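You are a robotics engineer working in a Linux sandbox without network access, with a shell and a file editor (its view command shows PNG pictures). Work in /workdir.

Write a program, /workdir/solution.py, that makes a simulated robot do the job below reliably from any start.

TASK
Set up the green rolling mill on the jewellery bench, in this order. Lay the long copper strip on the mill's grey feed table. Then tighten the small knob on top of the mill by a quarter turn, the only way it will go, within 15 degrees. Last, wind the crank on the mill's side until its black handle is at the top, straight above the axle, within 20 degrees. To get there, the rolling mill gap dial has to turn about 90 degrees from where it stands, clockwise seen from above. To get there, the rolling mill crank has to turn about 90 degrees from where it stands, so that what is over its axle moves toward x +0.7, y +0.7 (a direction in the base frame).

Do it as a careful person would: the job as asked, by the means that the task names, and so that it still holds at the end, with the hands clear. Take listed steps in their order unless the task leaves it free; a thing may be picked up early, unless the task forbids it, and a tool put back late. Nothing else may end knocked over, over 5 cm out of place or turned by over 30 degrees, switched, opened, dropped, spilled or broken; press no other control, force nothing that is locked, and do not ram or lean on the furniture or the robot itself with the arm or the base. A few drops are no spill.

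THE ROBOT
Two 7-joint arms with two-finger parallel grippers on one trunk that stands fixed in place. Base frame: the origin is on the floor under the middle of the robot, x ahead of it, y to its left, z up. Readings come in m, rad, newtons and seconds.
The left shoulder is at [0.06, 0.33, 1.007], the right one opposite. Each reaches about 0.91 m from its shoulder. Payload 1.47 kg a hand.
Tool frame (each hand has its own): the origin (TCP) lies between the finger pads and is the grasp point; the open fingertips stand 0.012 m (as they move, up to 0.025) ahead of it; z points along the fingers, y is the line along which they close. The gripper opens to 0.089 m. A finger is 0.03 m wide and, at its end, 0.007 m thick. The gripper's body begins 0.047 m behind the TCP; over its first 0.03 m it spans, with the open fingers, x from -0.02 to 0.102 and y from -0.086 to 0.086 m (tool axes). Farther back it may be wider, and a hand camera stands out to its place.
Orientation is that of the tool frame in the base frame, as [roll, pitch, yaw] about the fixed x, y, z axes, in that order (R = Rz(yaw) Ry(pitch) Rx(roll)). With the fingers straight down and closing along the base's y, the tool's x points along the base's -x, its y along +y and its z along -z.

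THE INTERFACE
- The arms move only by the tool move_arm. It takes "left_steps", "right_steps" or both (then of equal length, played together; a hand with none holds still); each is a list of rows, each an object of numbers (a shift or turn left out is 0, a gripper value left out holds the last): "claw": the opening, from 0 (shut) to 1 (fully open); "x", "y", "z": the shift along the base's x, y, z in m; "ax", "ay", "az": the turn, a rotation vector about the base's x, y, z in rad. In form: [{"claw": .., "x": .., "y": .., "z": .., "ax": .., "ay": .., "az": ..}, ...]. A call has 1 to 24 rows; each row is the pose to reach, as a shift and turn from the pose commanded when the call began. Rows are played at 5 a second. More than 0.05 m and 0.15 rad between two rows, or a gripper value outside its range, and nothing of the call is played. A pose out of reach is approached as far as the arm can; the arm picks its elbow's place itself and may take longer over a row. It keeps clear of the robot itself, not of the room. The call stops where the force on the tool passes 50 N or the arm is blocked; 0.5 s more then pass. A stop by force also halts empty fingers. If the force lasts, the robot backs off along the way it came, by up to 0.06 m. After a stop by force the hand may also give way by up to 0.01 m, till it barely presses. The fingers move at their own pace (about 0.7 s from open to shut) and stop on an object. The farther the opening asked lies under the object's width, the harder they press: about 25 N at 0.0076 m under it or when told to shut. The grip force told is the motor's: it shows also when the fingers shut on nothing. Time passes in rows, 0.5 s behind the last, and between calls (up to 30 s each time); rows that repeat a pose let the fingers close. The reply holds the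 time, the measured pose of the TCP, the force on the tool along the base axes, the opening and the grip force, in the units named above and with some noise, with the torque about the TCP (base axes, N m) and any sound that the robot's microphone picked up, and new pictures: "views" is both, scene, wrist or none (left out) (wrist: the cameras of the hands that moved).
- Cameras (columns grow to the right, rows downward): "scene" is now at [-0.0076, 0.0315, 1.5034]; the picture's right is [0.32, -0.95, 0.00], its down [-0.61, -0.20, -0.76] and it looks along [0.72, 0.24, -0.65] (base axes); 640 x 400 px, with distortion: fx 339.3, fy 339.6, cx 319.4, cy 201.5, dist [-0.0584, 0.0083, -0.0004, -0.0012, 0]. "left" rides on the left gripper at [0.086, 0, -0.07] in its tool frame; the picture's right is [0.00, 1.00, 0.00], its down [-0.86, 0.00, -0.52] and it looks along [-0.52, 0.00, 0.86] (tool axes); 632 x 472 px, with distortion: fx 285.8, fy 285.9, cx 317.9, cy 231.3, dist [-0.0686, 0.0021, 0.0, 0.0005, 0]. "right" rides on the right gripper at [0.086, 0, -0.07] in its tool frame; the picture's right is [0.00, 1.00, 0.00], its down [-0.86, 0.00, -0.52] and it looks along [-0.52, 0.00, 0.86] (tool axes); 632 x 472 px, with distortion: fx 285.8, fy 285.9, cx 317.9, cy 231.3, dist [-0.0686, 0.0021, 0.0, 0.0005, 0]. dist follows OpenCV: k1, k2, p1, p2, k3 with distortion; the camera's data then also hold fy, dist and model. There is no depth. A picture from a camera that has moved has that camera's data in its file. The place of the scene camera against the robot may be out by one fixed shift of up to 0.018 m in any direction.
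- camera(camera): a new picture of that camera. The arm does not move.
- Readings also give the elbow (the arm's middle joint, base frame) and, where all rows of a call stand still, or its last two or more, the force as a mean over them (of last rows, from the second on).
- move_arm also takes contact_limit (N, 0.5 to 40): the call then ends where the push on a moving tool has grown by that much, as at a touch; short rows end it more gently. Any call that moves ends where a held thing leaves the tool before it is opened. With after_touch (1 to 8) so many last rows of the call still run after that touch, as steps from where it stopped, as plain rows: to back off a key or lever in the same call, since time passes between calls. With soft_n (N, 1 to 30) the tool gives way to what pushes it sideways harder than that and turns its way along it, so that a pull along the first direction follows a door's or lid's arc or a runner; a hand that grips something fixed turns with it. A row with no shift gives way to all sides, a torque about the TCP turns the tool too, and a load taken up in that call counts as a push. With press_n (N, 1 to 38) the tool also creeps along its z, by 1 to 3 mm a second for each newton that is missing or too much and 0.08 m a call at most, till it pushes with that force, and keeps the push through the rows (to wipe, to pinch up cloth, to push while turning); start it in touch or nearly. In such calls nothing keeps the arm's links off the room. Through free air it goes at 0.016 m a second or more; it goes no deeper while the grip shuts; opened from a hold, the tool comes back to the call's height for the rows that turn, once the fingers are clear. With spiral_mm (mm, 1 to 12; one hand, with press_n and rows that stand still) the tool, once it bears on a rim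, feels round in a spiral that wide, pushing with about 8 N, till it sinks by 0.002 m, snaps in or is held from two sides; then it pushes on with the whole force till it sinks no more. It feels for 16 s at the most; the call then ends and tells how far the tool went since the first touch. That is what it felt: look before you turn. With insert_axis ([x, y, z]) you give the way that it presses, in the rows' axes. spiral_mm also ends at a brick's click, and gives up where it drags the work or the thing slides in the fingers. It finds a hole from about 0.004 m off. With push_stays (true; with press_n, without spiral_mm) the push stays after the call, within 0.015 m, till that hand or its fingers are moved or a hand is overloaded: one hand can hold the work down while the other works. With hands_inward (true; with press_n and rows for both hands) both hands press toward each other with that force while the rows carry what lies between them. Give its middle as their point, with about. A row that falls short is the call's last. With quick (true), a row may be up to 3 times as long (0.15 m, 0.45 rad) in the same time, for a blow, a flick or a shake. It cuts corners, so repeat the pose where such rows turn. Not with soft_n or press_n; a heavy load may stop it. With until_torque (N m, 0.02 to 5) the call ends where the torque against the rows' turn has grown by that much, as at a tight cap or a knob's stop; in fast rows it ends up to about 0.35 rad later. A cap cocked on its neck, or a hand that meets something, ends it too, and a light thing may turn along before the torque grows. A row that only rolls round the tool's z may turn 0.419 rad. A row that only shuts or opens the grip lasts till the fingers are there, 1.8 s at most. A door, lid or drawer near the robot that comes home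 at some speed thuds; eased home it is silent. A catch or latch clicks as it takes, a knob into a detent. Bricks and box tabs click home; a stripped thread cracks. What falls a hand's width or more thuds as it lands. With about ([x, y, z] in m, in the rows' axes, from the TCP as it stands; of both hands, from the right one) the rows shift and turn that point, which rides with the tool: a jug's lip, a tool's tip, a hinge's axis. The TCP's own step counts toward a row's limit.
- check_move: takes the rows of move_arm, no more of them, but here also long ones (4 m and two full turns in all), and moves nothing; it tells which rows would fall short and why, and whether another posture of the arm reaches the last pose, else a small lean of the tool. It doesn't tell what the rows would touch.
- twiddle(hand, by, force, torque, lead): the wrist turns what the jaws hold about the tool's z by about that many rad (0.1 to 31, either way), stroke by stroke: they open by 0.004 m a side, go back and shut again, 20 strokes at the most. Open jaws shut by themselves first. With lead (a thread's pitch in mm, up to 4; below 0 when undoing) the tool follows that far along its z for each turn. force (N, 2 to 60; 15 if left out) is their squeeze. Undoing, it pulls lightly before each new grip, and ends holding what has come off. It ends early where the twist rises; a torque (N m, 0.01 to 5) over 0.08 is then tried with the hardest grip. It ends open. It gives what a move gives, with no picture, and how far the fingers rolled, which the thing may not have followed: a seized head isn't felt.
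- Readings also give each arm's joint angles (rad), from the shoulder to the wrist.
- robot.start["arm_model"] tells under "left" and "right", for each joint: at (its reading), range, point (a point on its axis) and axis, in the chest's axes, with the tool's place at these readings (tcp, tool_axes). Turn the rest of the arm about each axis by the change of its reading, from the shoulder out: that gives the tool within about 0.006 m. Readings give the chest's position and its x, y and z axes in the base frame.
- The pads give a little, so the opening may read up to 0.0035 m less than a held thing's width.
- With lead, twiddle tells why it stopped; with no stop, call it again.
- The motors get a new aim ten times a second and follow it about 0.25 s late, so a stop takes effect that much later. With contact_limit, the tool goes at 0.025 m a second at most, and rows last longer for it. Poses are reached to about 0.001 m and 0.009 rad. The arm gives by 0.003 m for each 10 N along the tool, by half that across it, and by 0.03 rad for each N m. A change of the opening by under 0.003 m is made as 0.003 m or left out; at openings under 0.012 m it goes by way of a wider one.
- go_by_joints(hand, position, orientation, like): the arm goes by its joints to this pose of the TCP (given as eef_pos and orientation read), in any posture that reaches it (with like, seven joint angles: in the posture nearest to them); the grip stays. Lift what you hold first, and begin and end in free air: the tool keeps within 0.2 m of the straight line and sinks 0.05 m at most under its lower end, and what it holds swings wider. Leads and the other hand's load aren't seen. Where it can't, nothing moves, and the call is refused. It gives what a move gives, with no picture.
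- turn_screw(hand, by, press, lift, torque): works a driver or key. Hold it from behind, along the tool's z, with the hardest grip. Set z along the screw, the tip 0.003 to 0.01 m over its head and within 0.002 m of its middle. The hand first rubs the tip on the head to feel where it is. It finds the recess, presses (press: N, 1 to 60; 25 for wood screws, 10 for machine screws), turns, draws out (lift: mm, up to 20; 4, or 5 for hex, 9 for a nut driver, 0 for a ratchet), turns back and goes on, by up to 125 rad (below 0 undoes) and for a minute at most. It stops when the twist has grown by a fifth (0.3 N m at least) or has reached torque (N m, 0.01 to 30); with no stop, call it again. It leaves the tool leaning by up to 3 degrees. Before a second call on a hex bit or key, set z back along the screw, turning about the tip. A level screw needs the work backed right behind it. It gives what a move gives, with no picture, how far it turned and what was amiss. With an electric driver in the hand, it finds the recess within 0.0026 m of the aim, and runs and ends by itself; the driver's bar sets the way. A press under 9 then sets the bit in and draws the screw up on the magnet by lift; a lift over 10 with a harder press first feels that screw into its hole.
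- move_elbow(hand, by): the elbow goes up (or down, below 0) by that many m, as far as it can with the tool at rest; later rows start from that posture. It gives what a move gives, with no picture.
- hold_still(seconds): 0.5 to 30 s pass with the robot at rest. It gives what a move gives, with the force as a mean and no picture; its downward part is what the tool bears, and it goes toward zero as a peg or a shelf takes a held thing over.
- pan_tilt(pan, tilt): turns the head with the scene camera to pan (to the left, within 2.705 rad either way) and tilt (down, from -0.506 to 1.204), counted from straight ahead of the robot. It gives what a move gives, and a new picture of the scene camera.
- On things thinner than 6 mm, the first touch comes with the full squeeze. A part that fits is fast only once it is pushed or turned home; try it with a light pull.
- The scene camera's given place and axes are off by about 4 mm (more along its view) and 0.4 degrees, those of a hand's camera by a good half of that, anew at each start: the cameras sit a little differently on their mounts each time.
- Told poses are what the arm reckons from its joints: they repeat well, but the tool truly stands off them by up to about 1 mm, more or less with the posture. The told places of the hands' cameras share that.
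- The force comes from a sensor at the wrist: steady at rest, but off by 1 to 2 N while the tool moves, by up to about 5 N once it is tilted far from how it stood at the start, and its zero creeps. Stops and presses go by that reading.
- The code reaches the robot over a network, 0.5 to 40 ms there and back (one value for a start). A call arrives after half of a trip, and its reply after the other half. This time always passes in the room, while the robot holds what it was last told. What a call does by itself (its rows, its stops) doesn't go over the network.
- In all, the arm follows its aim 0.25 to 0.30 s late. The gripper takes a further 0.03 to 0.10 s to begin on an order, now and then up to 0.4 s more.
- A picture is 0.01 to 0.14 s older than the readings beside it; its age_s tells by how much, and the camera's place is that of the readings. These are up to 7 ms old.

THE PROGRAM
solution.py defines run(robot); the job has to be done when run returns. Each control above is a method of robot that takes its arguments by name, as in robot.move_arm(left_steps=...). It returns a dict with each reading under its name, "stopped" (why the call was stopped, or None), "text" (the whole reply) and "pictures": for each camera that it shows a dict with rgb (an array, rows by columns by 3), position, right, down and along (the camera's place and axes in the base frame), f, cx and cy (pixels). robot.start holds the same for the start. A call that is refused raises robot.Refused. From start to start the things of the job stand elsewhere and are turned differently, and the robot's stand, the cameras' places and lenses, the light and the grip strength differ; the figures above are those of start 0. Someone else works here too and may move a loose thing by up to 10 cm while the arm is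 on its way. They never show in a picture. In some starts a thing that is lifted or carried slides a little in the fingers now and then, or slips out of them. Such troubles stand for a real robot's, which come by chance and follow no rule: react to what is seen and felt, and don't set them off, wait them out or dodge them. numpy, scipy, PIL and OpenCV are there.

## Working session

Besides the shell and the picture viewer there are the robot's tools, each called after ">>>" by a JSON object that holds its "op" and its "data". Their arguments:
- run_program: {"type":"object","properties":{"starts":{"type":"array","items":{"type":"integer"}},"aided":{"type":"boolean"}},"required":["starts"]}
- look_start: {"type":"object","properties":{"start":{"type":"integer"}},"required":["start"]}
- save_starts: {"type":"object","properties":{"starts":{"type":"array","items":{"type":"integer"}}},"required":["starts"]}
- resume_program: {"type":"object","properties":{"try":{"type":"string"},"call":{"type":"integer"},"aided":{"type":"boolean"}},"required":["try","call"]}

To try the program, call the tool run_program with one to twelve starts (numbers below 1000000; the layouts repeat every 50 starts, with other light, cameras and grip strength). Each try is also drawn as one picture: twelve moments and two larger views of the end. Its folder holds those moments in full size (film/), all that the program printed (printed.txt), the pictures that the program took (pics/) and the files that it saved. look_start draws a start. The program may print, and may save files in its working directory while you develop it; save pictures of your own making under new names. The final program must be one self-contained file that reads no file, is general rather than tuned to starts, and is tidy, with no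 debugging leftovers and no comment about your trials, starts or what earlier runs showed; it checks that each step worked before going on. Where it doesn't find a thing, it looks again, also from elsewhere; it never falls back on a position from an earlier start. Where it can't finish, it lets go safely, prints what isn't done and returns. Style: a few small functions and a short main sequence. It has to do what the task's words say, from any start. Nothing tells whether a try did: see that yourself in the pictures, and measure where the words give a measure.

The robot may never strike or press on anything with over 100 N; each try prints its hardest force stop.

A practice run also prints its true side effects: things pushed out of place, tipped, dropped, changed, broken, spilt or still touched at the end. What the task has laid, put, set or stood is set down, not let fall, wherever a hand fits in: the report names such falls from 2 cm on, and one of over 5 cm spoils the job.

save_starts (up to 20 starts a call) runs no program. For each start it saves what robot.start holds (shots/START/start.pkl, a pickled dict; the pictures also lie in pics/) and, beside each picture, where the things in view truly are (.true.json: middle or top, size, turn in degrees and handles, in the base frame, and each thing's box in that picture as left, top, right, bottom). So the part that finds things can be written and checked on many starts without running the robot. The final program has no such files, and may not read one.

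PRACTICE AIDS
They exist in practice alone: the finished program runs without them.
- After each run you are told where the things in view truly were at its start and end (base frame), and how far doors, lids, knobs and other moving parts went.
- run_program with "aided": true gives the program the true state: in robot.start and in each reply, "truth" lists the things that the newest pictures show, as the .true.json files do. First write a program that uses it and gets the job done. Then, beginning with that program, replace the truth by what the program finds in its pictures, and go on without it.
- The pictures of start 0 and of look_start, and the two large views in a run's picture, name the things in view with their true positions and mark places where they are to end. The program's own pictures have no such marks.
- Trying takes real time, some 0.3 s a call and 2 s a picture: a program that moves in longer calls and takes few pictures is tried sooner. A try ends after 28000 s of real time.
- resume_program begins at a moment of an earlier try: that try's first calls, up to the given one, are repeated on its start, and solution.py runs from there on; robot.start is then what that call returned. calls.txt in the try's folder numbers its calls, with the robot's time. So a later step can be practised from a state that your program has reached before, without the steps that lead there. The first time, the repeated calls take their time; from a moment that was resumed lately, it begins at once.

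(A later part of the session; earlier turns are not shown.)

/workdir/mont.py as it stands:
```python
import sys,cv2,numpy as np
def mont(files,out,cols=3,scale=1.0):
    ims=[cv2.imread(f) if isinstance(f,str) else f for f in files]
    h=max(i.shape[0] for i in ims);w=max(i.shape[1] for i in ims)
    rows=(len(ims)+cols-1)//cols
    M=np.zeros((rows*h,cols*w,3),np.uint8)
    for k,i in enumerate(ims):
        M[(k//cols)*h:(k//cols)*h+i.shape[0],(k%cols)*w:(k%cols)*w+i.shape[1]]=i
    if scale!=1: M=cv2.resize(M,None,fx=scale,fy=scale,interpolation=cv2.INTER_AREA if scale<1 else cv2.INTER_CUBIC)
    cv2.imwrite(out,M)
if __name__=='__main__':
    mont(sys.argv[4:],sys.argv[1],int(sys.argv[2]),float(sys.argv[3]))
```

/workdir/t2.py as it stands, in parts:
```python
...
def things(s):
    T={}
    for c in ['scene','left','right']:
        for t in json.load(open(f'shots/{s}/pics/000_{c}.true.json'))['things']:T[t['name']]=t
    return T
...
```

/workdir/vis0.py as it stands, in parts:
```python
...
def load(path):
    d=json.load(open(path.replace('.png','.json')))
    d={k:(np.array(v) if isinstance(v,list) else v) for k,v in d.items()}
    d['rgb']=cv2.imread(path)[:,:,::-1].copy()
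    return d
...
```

View /workdir/v/a.png

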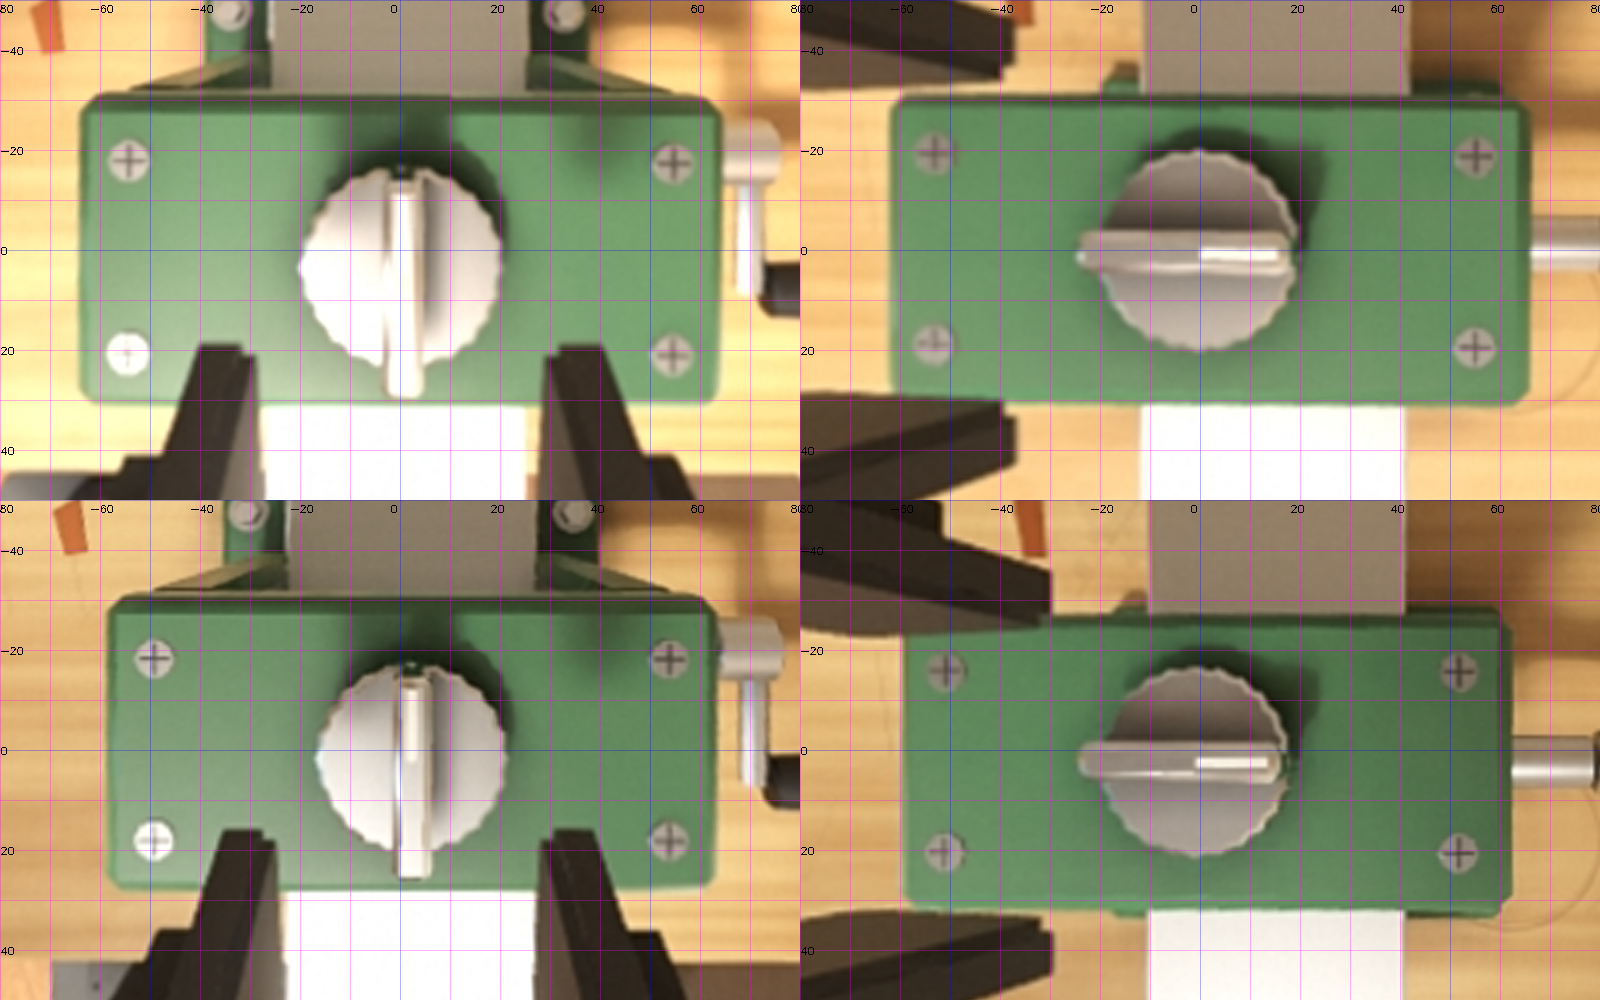

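```bash
cd /workdir && python3 mont.py v/a.png 3 1.0 shots/10/pics/000_scene.png shots/13/pics/000_scene.png shots/32/pics/000_scene.png shots/10/pics/000_left.png shots/10/pics/000_right.png shots/13/pics/000_right.png; python3 - <<'E'
import pickle,numpy as np
for s in range(36):
    d=pickle.load(open(f'/workdir/shots/{s}/start.pkl','rb'));print(s,d['left_eef_pos'],d['right_eef_pos'],d['left_joint angles'],d['right_joint angles'])
E
cat kin.py
```

```text
0 [0.2956, 0.2568, 1.284] [0.3204, 0.0113, 1.2836] [1.445, -0.634, -0.485, 1.489, -0.349, 2.199, -2.311] [0.808, 0.168, 0.145, 0.862, -0.028, 2.114, -2.204]
1 [0.2932, 0.2594, 1.2839] [0.319, 0.0288, 1.2838] [0.984, -0.538, -0.33, 1.515, -0.197, 2.133, -2.55] [0.93, 0.246, 0.023, 0.747, -0.007, 2.149, -2.192]
2 [0.29, 0.2631, 1.284] [0.3199, 0.0192, 1.2838] [1.098, -0.572, -0.37, 1.518, -0.237, 2.15, -2.491] [0.82, 0.201, 0.152, 0.815, -0.035, 2.128, -2.189]
3 [0.3913, 0.01, 1.2831] [0.2205, -0.2321, 1.3297] [0.716, 0.442, 0.143, 0.431, -0.08, 2.269, -2.346] [0.974, -0.506, -0.168, 1.326, -0.11, 2.313, -2.389]
4 [0.3003, 0.2509, 1.2845] [0.3173, -0.0453, 1.284] [1.176, -0.545, -0.412, 1.491, -0.25, 2.142, -2.461] [0.723, -0.037, 0.108, 1.121, 0.003, 2.059, -2.309]
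5 [0.2631, 0.29, 1.2838] [0.3201, 0.0133, 1.2837] [1.276, -0.714, -0.382, 1.555, -0.314, 2.239, -2.361] [0.812, 0.175, 0.147, 0.852, -0.03, 2.117, -2.201]
6 [0.2288, 0.2253, 1.3455] [0.3186, 0.023, 1.2836] [0.993, -0.419, -0.192, 1.194, -0.11, 2.36, -2.4] [0.864, 0.218, 0.108, 0.789, -0.03, 2.138, -2.189]
7 [0.1721, 0.6014, 1.2841] [0.3189, 0.0278, 1.2837] [-1.159, -0.339, -0.012, 1.417, -0.005, 2.063, 1.969] [0.958, 0.239, -0.023, 0.756, 0.007, 2.147, -2.201]
8 [0.2516, 0.2998, 1.2839] [0.3914, -0.0172, 1.2836] [1.262, -0.745, -0.36, 1.567, -0.316, 2.262, -2.353] [0.693, 0.365, 0.131, 0.562, -0.059, 2.217, -2.36]
9 [0.253, 0.1959, 1.3306] [0.3902, -0.0319, 1.284] [0.929, -0.374, -0.168, 1.243, -0.08, 2.269, -2.421] [0.555, 0.269, 0.288, 0.721, -0.091, 2.161, -2.36]
10 [0.2973, 0.2554, 1.2834] [0.3889, -0.0521, 1.2837] [1.047, -0.534, -0.36, 1.504, -0.213, 2.131, -2.52] [0.408, 0.182, 0.389, 0.855, -0.08, 2.115, -2.389]
11 [0.2758, 0.278, 1.2838] [0.3177, 0.0416, 1.2843] [1.358, -0.686, -0.424, 1.529, -0.333, 2.231, -2.33] [0.932, 0.325, 0.058, 0.623, -0.019, 2.192, -2.162]
12 [0.3187, -0.0337, 1.2836] [0.2755, -0.2775, 1.2845] [0.942, 0.274, 0.014, 0.703, -0.003, 2.164, -2.187] [1.258, -0.663, -0.4, 1.534, -0.302, 2.206, -2.388]
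13 [0.2485, 0.2023, 1.3069] [0.3903, -0.0322, 1.2837] [0.991, -0.478, -0.187, 1.414, -0.106, 2.196, -2.379] [0.71, 0.258, 0.038, 0.728, -0.012, 2.155, -2.402]
14 [0.3192, -0.0312, 1.284] [0.2371, -0.3118, 1.3101] [0.969, 0.26, -0.033, 0.724, 0.01, 2.157, -2.197] [1.096, -0.67, -0.312, 1.443, -0.265, 2.327, -2.477]
15 [0.2724, 0.2814, 1.3046] [0.3201, -0.0116, 1.2841] [1.169, -0.592, -0.377, 1.429, -0.269, 2.251, -2.463] [0.894, 0.077, -0.007, 0.983, 0.002, 2.084, -2.255]
16 [0.2793, 0.2745, 1.2841] [0.3203, 0.0121, 1.2835] [1.215, -0.639, -0.394, 1.531, -0.284, 2.192, -2.416] [0.894, 0.168, 0.035, 0.862, -0.007, 2.114, -2.217]
17 [0.3194, -0.0238, 1.284] [0.252, -0.2998, 1.2839] [0.846, 0.223, 0.133, 0.78, -0.035, 2.14, -2.183] [1.215, -0.733, -0.351, 1.569, -0.3, 2.251, -2.384]
18 [0.2993, 0.2523, 1.2842] [0.3203, 0.0061, 1.2835] [1.175, -0.548, -0.41, 1.494, -0.25, 2.143, -2.461] [0.894, 0.143, 0.024, 0.895, -0.003, 2.103, -2.227]
19 [0.2299, 0.2232, 1.3364] [0.3198, 0.0162, 1.2835] [1.005, -0.454, -0.19, 1.262, -0.115, 2.321, -2.386] [0.862, 0.187, 0.087, 0.834, -0.019, 2.122, -2.203]
20 [0.2693, 0.2849, 1.284] [0.32, -0.0055, 1.2836] [1.436, -0.735, -0.422, 1.534, -0.365, 2.264, -2.265] [0.892, 0.098, 0.003, 0.955, 0.0, 2.089, -2.246]
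21 [0.2795, 0.2741, 1.3079] [0.3197, 0.016, 1.2836] [1.185, -0.557, -0.396, 1.395, -0.265, 2.25, -2.468] [0.86, 0.185, 0.089, 0.838, -0.019, 2.121, -2.203]
22 [0.2277, 0.2259, 1.3441] [0.3194, 0.0254, 1.2837] [0.955, -0.428, -0.173, 1.21, -0.101, 2.353, -2.416] [0.958, 0.229, -0.028, 0.771, 0.009, 2.142, -2.204]
23 [0.2752, 0.2788, 1.2836] [0.3202, -0.0017, 1.2839] [1.168, -0.644, -0.374, 1.543, -0.276, 2.192, -2.44] [0.838, 0.112, 0.075, 0.935, -0.01, 2.094, -2.234]
24 [0.2917, 0.2611, 1.2838] [0.3198, 0.0219, 1.2839] [1.309, -0.616, -0.442, 1.506, -0.305, 2.18, -2.379] [0.958, 0.211, -0.035, 0.796, 0.009, 2.133, -2.211]
25 [0.3191, -0.0284, 1.2834] [0.2003, -0.2497, 1.3489] [0.965, 0.241, -0.033, 0.756, 0.012, 2.145, -2.203] [1.016, -0.499, -0.171, 1.218, -0.122, 2.414, -2.367]
26 [0.2497, 0.2012, 1.3055] [0.3181, -0.0373, 1.2837] [1.164, -0.497, -0.264, 1.419, -0.155, 2.197, -2.3] [0.822, -0.01, 0.026, 1.091, 0.0, 2.063, -2.292]
27 [0.2599, 0.2935, 1.2834] [0.39, -0.0242, 1.2836] [1.082, -0.679, -0.33, 1.569, -0.26, 2.211, -2.477] [0.66, 0.304, 0.15, 0.663, -0.052, 2.178, -2.372]
28 [0.209, 0.2425, 1.3506] [0.3203, 0.0089, 1.2833] [1.012, -0.468, -0.18, 1.194, -0.12, 2.405, -2.381] [0.894, 0.154, 0.03, 0.88, -0.005, 2.108, -2.222]
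29 [0.3267, 0.3295, 1.2841] [0.266, -0.2875, 1.2839] [0.953, -0.527, -0.475, 1.461, -0.276, 2.138, -2.761] [1.278, -0.703, -0.387, 1.548, -0.314, 2.234, -2.363]
30 [0.2191, 0.2335, 1.3285] [0.3185, 0.0271, 1.2845] [0.887, -0.508, -0.133, 1.337, -0.089, 2.307, -2.433] [0.876, 0.236, 0.103, 0.761, -0.03, 2.145, -2.182]
31 [0.2283, 0.2248, 1.3153] [0.3204, -0.0006, 1.2832] [1.04, -0.532, -0.195, 1.403, -0.127, 2.258, -2.351] [0.89, 0.117, 0.012, 0.932, 0.0, 2.094, -2.239]
32 [0.2829, 0.2708, 1.2838] [0.3196, 0.0107, 1.2838] [1.269, -0.639, -0.414, 1.525, -0.302, 2.192, -2.389] [0.822, 0.161, 0.126, 0.871, -0.024, 2.112, -2.208]
33 [0.2704, 0.2833, 1.2838] [0.3196, -0.0032, 1.2845] [1.145, -0.656, -0.361, 1.55, -0.271, 2.197, -2.45] [0.892, 0.106, 0.01, 0.939, -0.003, 2.094, -2.243]
34 [0.2231, 0.23, 1.3212] [0.3913, -0.0172, 1.2839] [0.944, -0.525, -0.157, 1.379, -0.103, 2.279, -2.4] [0.691, 0.361, 0.133, 0.565, -0.058, 2.217, -2.36]
35 [0.2759, 0.2776, 1.2834] [0.32, -0.0053, 1.284] [1.243, -0.658, -0.396, 1.538, -0.297, 2.203, -2.396] [0.843, 0.098, 0.061, 0.955, -0.007, 2.089, -2.241]
import pickle,numpy as np
from scipy.spatial.transform import Rotation as Rot
from scipy.optimize import least_squares
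M=pickle.load(open('/workdir/shots/0/start.pkl','rb'))['arm_model']
CH=np.array([0,0,1.007])
def rod(a,t):
    K=np.array([[0,-a[2],a[1]],[a[2],0,-a[0]],[-a[1],a[0],0]]);return np.eye(3)+np.sin(t)*K+(1-np.cos(t))*K@K
def fk(h,q):
    m=M[h];R=np.eye(3);t=np.zeros(3);pts=[];ax=[]
    for i in range(7):
        a=np.array(m['axis'][i]);a/=np.linalg.norm(a);p=np.array(m['point'][i])
        pts.append(R@p+t+CH);ax.append(R@a)
        Ri=rod(a,q[i]-m['at'][i]);t=R@(p-Ri@p)+t;R=R@Ri
    return R@np.array(m['tcp'])+t+CH,R@np.array(m['tool_axes']).T,np.array(pts),np.array(ax)
def ik(h,p,R,q0,w=.002):
    lo,hi=np.array(M[h]['range']).T;q=np.clip(np.array(q0,float),lo+.03,hi-.03)
    for it in range(150):
        P,Q,pts,ax=fk(h,q);e=np.r_[p-P,.3*Rot.from_matrix(R@Q.T).as_rotvec()]
        if np.linalg.norm(e)<2e-4:break
        J=np.vstack([np.cross(ax,P-pts).T,.3*ax.T])
        dq=J.T@np.linalg.solve(J@J.T+1e-4*np.eye(6),e);dq*=min(1,.3/np.abs(dq).max())
        q=np.clip(q+dq,lo+.03,hi-.03)
    return q,np.linalg.norm(e)
STANDS={'A0':([.622,.24],45),'A2':([.658,.276],45),'A5':([.728,.276],45),'A7':([.693,.311],45),'A9':([.693,.24],45),'B3':([.66,-.27],0),'B12':([.61,-.32],0),'B14':([.56,-.27],0)}
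if __name__=='__main__':
    np.set_printoptions(precision=3,suppress=True)
    for h in M:
        P,R,pts,ax=fk(h,np.zeros(7));print(h,P,R,pts,ax,sep='\n')
    for q4 in np.arange(0,3.2,.2):
        pts=fk('right',[0,0,0,q4,0,0,0])[2];print(round(q4,1),np.linalg.norm(pts[4]-pts[0]).round(3),end='; ')
```

View /workdir/v/a.png

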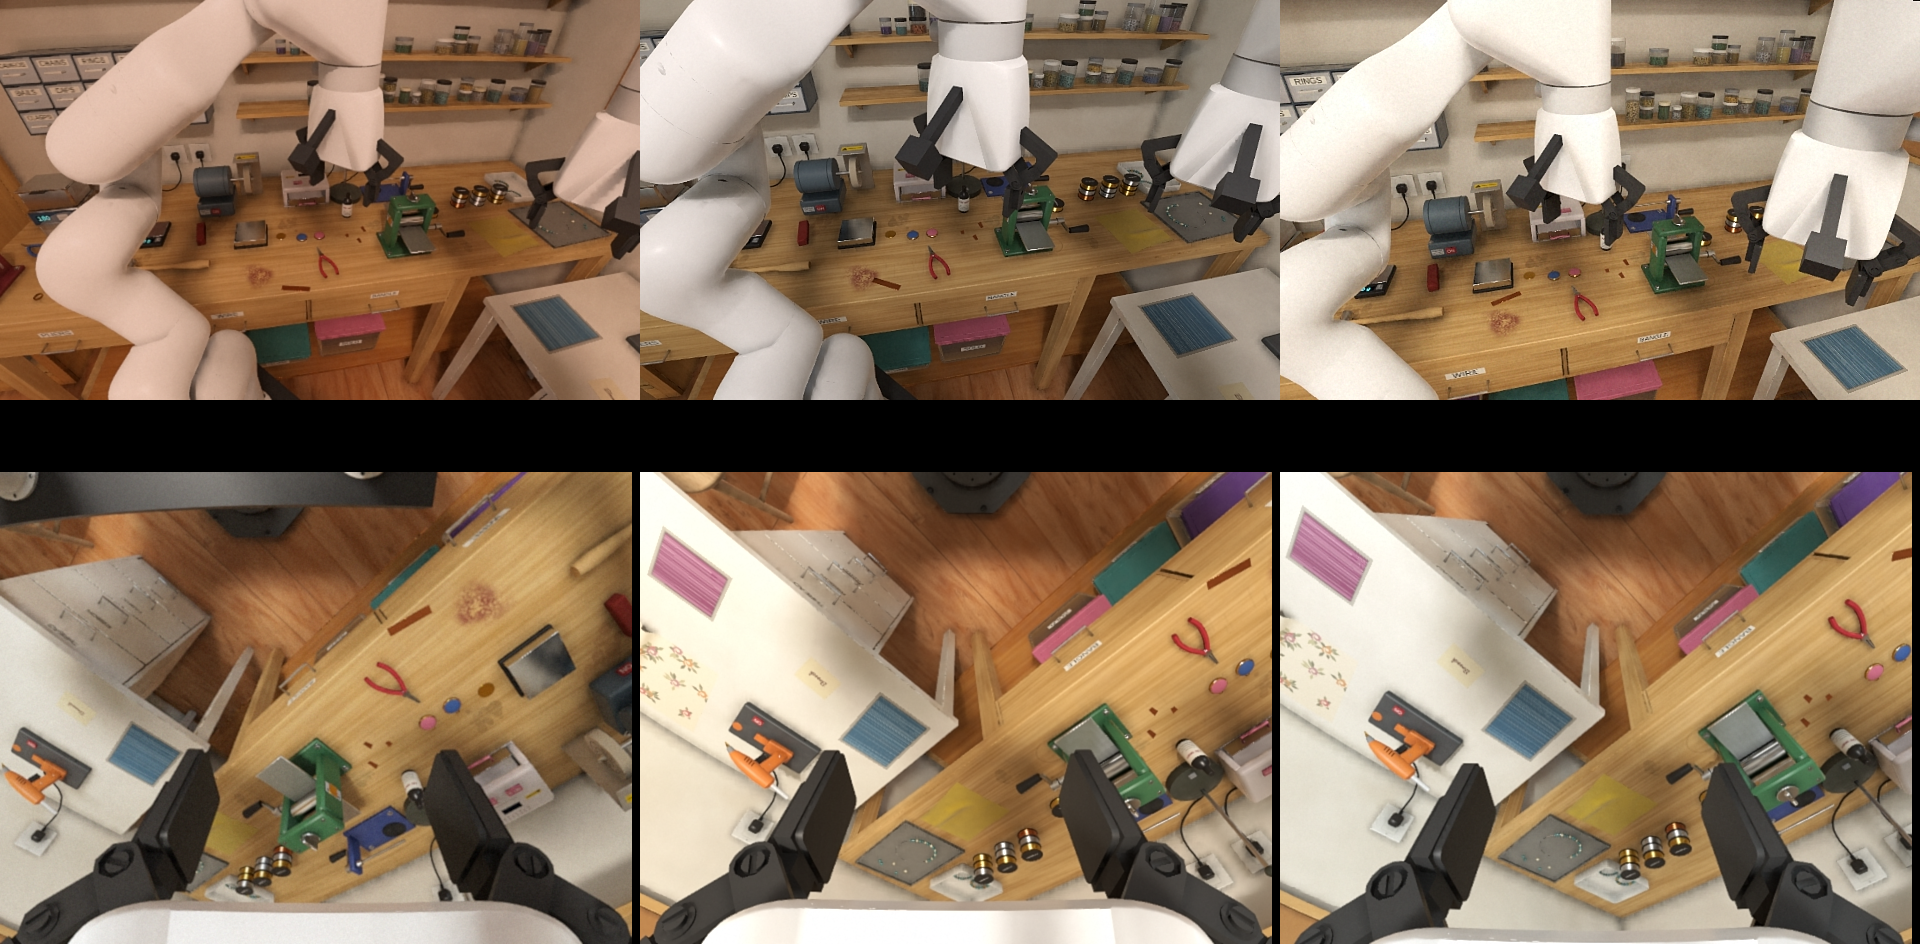

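```bash
cd /workdir && cat > base.py <<'E'
"""Sets up the rolling mill: strip onto the feed table, gap dial a quarter turn, crank to the top.

Places are given as (u, w, h) from the bench top under the dial: u to the left along the bench,
w away from the robot, h upward. Headings count from +w toward +u.
"""
import cv2
import numpy as np
from scipy.optimize import least_squares
from scipy.spatial.transform import Rotation

UP = np.array([0.0, 0.0, 1.0])
QUARTER = np.pi / 2
CAMERA = np.array([0.086, 0.0, -0.07])
TIP = np.array([0.0, 0.0, 0.0245])
CORNER = np.array([-0.015, 0.0, 0.0245])

BENCH_TOP = 0.86
PLATE_TOP = 0.173
SCREWS = np.array([[1, 1], [1, -1], [-1, -1], [-1, 1]]) * [0.0525, 0.0185]


class Failure(Exception):
    """A step cannot be done."""


def turn(axis, angle):
    return Rotation.from_rotvec(np.asarray(axis) * angle).as_matrix()


def wrap(angle, period=2 * np.pi):
    return (angle + period / 2) % period - period / 2


class Mill:
    """The frame of the mill and its bench."""

    def __init__(self, x, y, yaw):
        self.origin, self.yaw = np.array([x, y, BENCH_TOP]), yaw
        self.w = np.array([np.cos(yaw), np.sin(yaw), 0.0])
        self.u = np.cross(UP, self.w)

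    def at(self, u, w, h):
        return self.origin + np.stack(np.broadcast_arrays(u, w, h), -1) @ [self.u, self.w, UP]

    def local(self, point):
        return np.array([self.u, self.w, UP]) @ (point - self.origin)

    def downward(self, heading, lean=0.0):
        """Fingers down and leaning away from the robot, the camera on the side of the heading."""
        return turn(self.u, -lean) @ turn(UP, self.yaw + heading) @ np.diag([1.0, -1.0, -1.0])


class View:
    """A picture that is read at points in space, in logarithmic colours."""

    def __init__(self, picture, shift=0.0):
        self.logs = np.log(picture["rgb"].astype(np.float32) + 8)
        self.position = np.array(picture["position"]) + shift
        self.axes = np.array([picture["right"], picture["down"], picture["along"]])
        self.lens = picture

    def colours(self, points):
        x, y, z = np.moveaxis((points - self.position) @ self.axes.T, -1, 0)
        x, y = x / np.maximum(z, 1e-6), y / np.maximum(z, 1e-6)
        k1, k2, p1, p2, k3 = self.lens["dist"]
        r2 = np.where(x * x + y * y < 3, x * x + y * y, np.nan)
        radial = 1 + r2 * (k1 + r2 * (k2 + r2 * k3))
        column = (x * radial + 2 * p1 * x * y + p2 * (r2 + 2 * x * x)) * self.lens["f"] + self.lens["cx"]
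        row = (y * radial + 2 * p2 * x * y + p1 * (r2 + 2 * y * y)) * self.lens["fy"] + self.lens["cy"]
        column, row = (np.nan_to_num(m, nan=-9).astype(np.float32) for m in (column, row))
        return cv2.remap(self.logs, column, row, cv2.INTER_LINEAR, borderValue=(np.nan,) * 3)


class Arm:
    """One arm with its gripper and camera."""

    def __init__(self, robot, side):
        self.robot, self.side, self.state = robot, side, robot.start
        self.sign = 1 if side == "left" else -1
        self.shoulder = np.array([0.06, 0.33 * self.sign, 1.007])
        self.camera_shift = np.zeros(3)

    @property
    def position(self):
        return np.array(self.state[self.side + "_eef_pos"])

    @property
    def rotation(self):
        return Rotation.from_euler("xyz", self.state[self.side + "_orientation"]).as_matrix()

    @property
    def opening(self):
        return self.state[self.side + "_gripper_width"]

    def play(self, rows, **options):
        self.state = self.robot.move_arm(**{self.side + "_steps": rows}, **options)
        return self.state["stopped"] or ""

    def grip(self, claw):
        self.play([{"claw": claw}])

    def move(self, point, rotation=None, part=TIP, claw=None, step=0.04, **options):
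        """Takes a part of the hand straight to a point. Tells whether it ended at a touch."""
        rotation = self.rotation if rotation is None else rotation
        goal = point - rotation @ part
        for _ in range(5):
            shift = goal - self.position
            spin = Rotation.from_matrix(rotation @ self.rotation.T).as_rotvec()
            count = int(max(np.linalg.norm(shift) / step, np.linalg.norm(spin) / 0.13)) + 1
            rows = [dict(zip(("x", "y", "z", "ax", "ay", "az"), (np.r_[shift, spin] * i / count).tolist()))
                    for i in range(1, min(count, 24) + 1)]
            if claw is not None:
                rows[0]["claw"] = claw
            stopped = self.play(rows, **options)
            if "as much as was asked" in stopped:
                return True
            if stopped and "left the tool" not in stopped:
                raise Failure(stopped)
            if not stopped and count <= 24:
                break
        if np.linalg.norm(goal - self.position) > 0.012:
            raise Failure(f"the {self.side} hand falls short of its aim")
        return False

    def swing(self, point, rotation, part=TIP, like=None):
        """Goes by the joints, by default into a posture with the elbow up and the wrist untwisted."""
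        goal = point - rotation @ part
        if like is None:
            bearing = np.arctan2(*(goal - self.shoulder)[1::-1])
            twist = wrap(np.arctan2(rotation[1, 0], rotation[0, 0]) - bearing)
            like = [-self.sign * bearing, 0, 0, 1.8, 0, 1.3, self.sign * twist]
        self.state = self.robot.go_by_joints(
            hand=self.side, position=goal.tolist(), like=[float(q) for q in like],
            orientation=Rotation.from_matrix(rotation).as_euler("xyz").tolist())
        if self.state["stopped"]:
            raise Failure(self.state["stopped"])

    def park(self):
        self.swing(self.shoulder + [0.17, 0.22 * self.sign, 0.22], np.diag([1.0, -1.0, -1.0]))

    def look(self):
        picture = self.robot.camera(camera=self.side)["pictures"][self.side]
        return View(picture, self.rotation @ self.camera_shift)


def grid(u_range, w_range, pitch):
    return np.meshgrid(np.arange(*u_range, pitch), np.arange(*w_range, pitch), indexing="ij")


def blur(image, sigma):
    return cv2.GaussianBlur(np.nan_to_num(image).astype(np.float32), (0, 0), sigma)


def spot_mill(view):
    """The rough place of the largest green thing at the mill's height, or None."""
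    x, y = grid((0.3, 1.0), (-0.7, 0.7), 0.004)
    red, green, blue = np.moveaxis(view.colours(np.stack([x, y, 0 * x + BENCH_TOP + PLATE_TOP / 2], -1)), -1, 0)
    mask = (red - green < np.nanmedian(red - green) - 0.4) & (green - blue > 0.22)
    mask = cv2.morphologyEx(mask.astype(np.uint8), cv2.MORPH_CLOSE, np.ones((7, 7), np.uint8))
    count, labels, stats, _ = cv2.connectedComponentsWithStats(mask)
    if count < 2 or stats[1:, cv2.CC_STAT_AREA].max() * 0.004 ** 2 < 0.008:
        return None
    blob = labels == 1 + stats[1:, cv2.CC_STAT_AREA].argmax()
    return np.array([x[blob].mean(), y[blob].mean()])
E
cat > t4.py <<'E'
from base import *
from vis0 import load
from t2 import things
for s in range(36):
    p=spot_mill(View(load(f'shots/{s}/pics/000_scene.png')))
    print(s,None if p is None else np.round((p-things(s)['rolling mill gap dial']['pivot'][:2])*1000),end='; ')
E
python3 t4.py
cat > tail.py <<'E'

def run(robot):
    T={t['name']:t for t in robot.start['truth']}
    left,right=Arm(robot,'left'),Arm(robot,'right')
    for a in sorted((left,right),key=lambda a:-a.sign*a.position[1]): a.park();print(a.side,a.state[a.side+'_joint angles'])
    p=spot_mill(View(robot.pan_tilt(pan=0,tilt=.7)['pictures']['scene']))
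    d=np.array(T['rolling mill gap dial']['pivot']);print('coarse err',p-d[:2])
    arm=left if p[1]>0 else right
    m=Mill(*p,np.arctan2(p[1],p[0]))
    arm.swing(m.at(0,0,.38),m.downward(0,.26),CAMERA);arm.look()
    m=Mill(*d[:2],np.radians(T['rolling mill feed table']['yaw']+90))
    for hd in (0,-QUARTER):
        arm.move(m.at(0,0,.33),turn(UP,hd)@m.downward(0,.26),CAMERA);arm.look();print(arm.state[arm.side+'_joint angles'])
    arm.move(m.at(0,-.12,.33),m.downward(0,.26),CAMERA);arm.look()
    if arm is right:right.park()
    left.swing(m.at(.4,-.02,.35),m.downward(0,.26),CAMERA);left.look();print(left.state['left_joint angles'])
E
cat base.py tail.py > solution.py
```

```text
0 [48. -7.]; 1 [41. 16.]; 2 [52.  5.]; 3 [ 47. -27.]; 4 [51. -3.]; 5 [50.  7.]; 6 [35. 30.]; 7 [47. 11.]; 8 [53. 11.]; 9 [41. 32.]; 10 [35. 12.]; 11 [70. 35.]; 12 [ 15. -19.]; 13 [116.  15.]; 14 [ 62. -31.]; 15 [52. 26.]; 16 [26. 21.]; 17 [ 59. -22.]; 18 [20. -3.]; 19 [49. 16.]; 20 [16. 34.]; 21 [25. 19.]; 22 [45.  8.]; 23 [25. 22.]; 24 [35. 10.]; 25 [ 51. -11.]; 26 [24. 29.]; 27 [46. 16.]; 28 [52. 14.]; 29 [23. -6.]; 30 [65. 20.]; 31 [34. 28.]; 32 [67. 36.]; 33 [40. 25.]; 34 [37. 22.]; 35 [16. 10.]; 
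```

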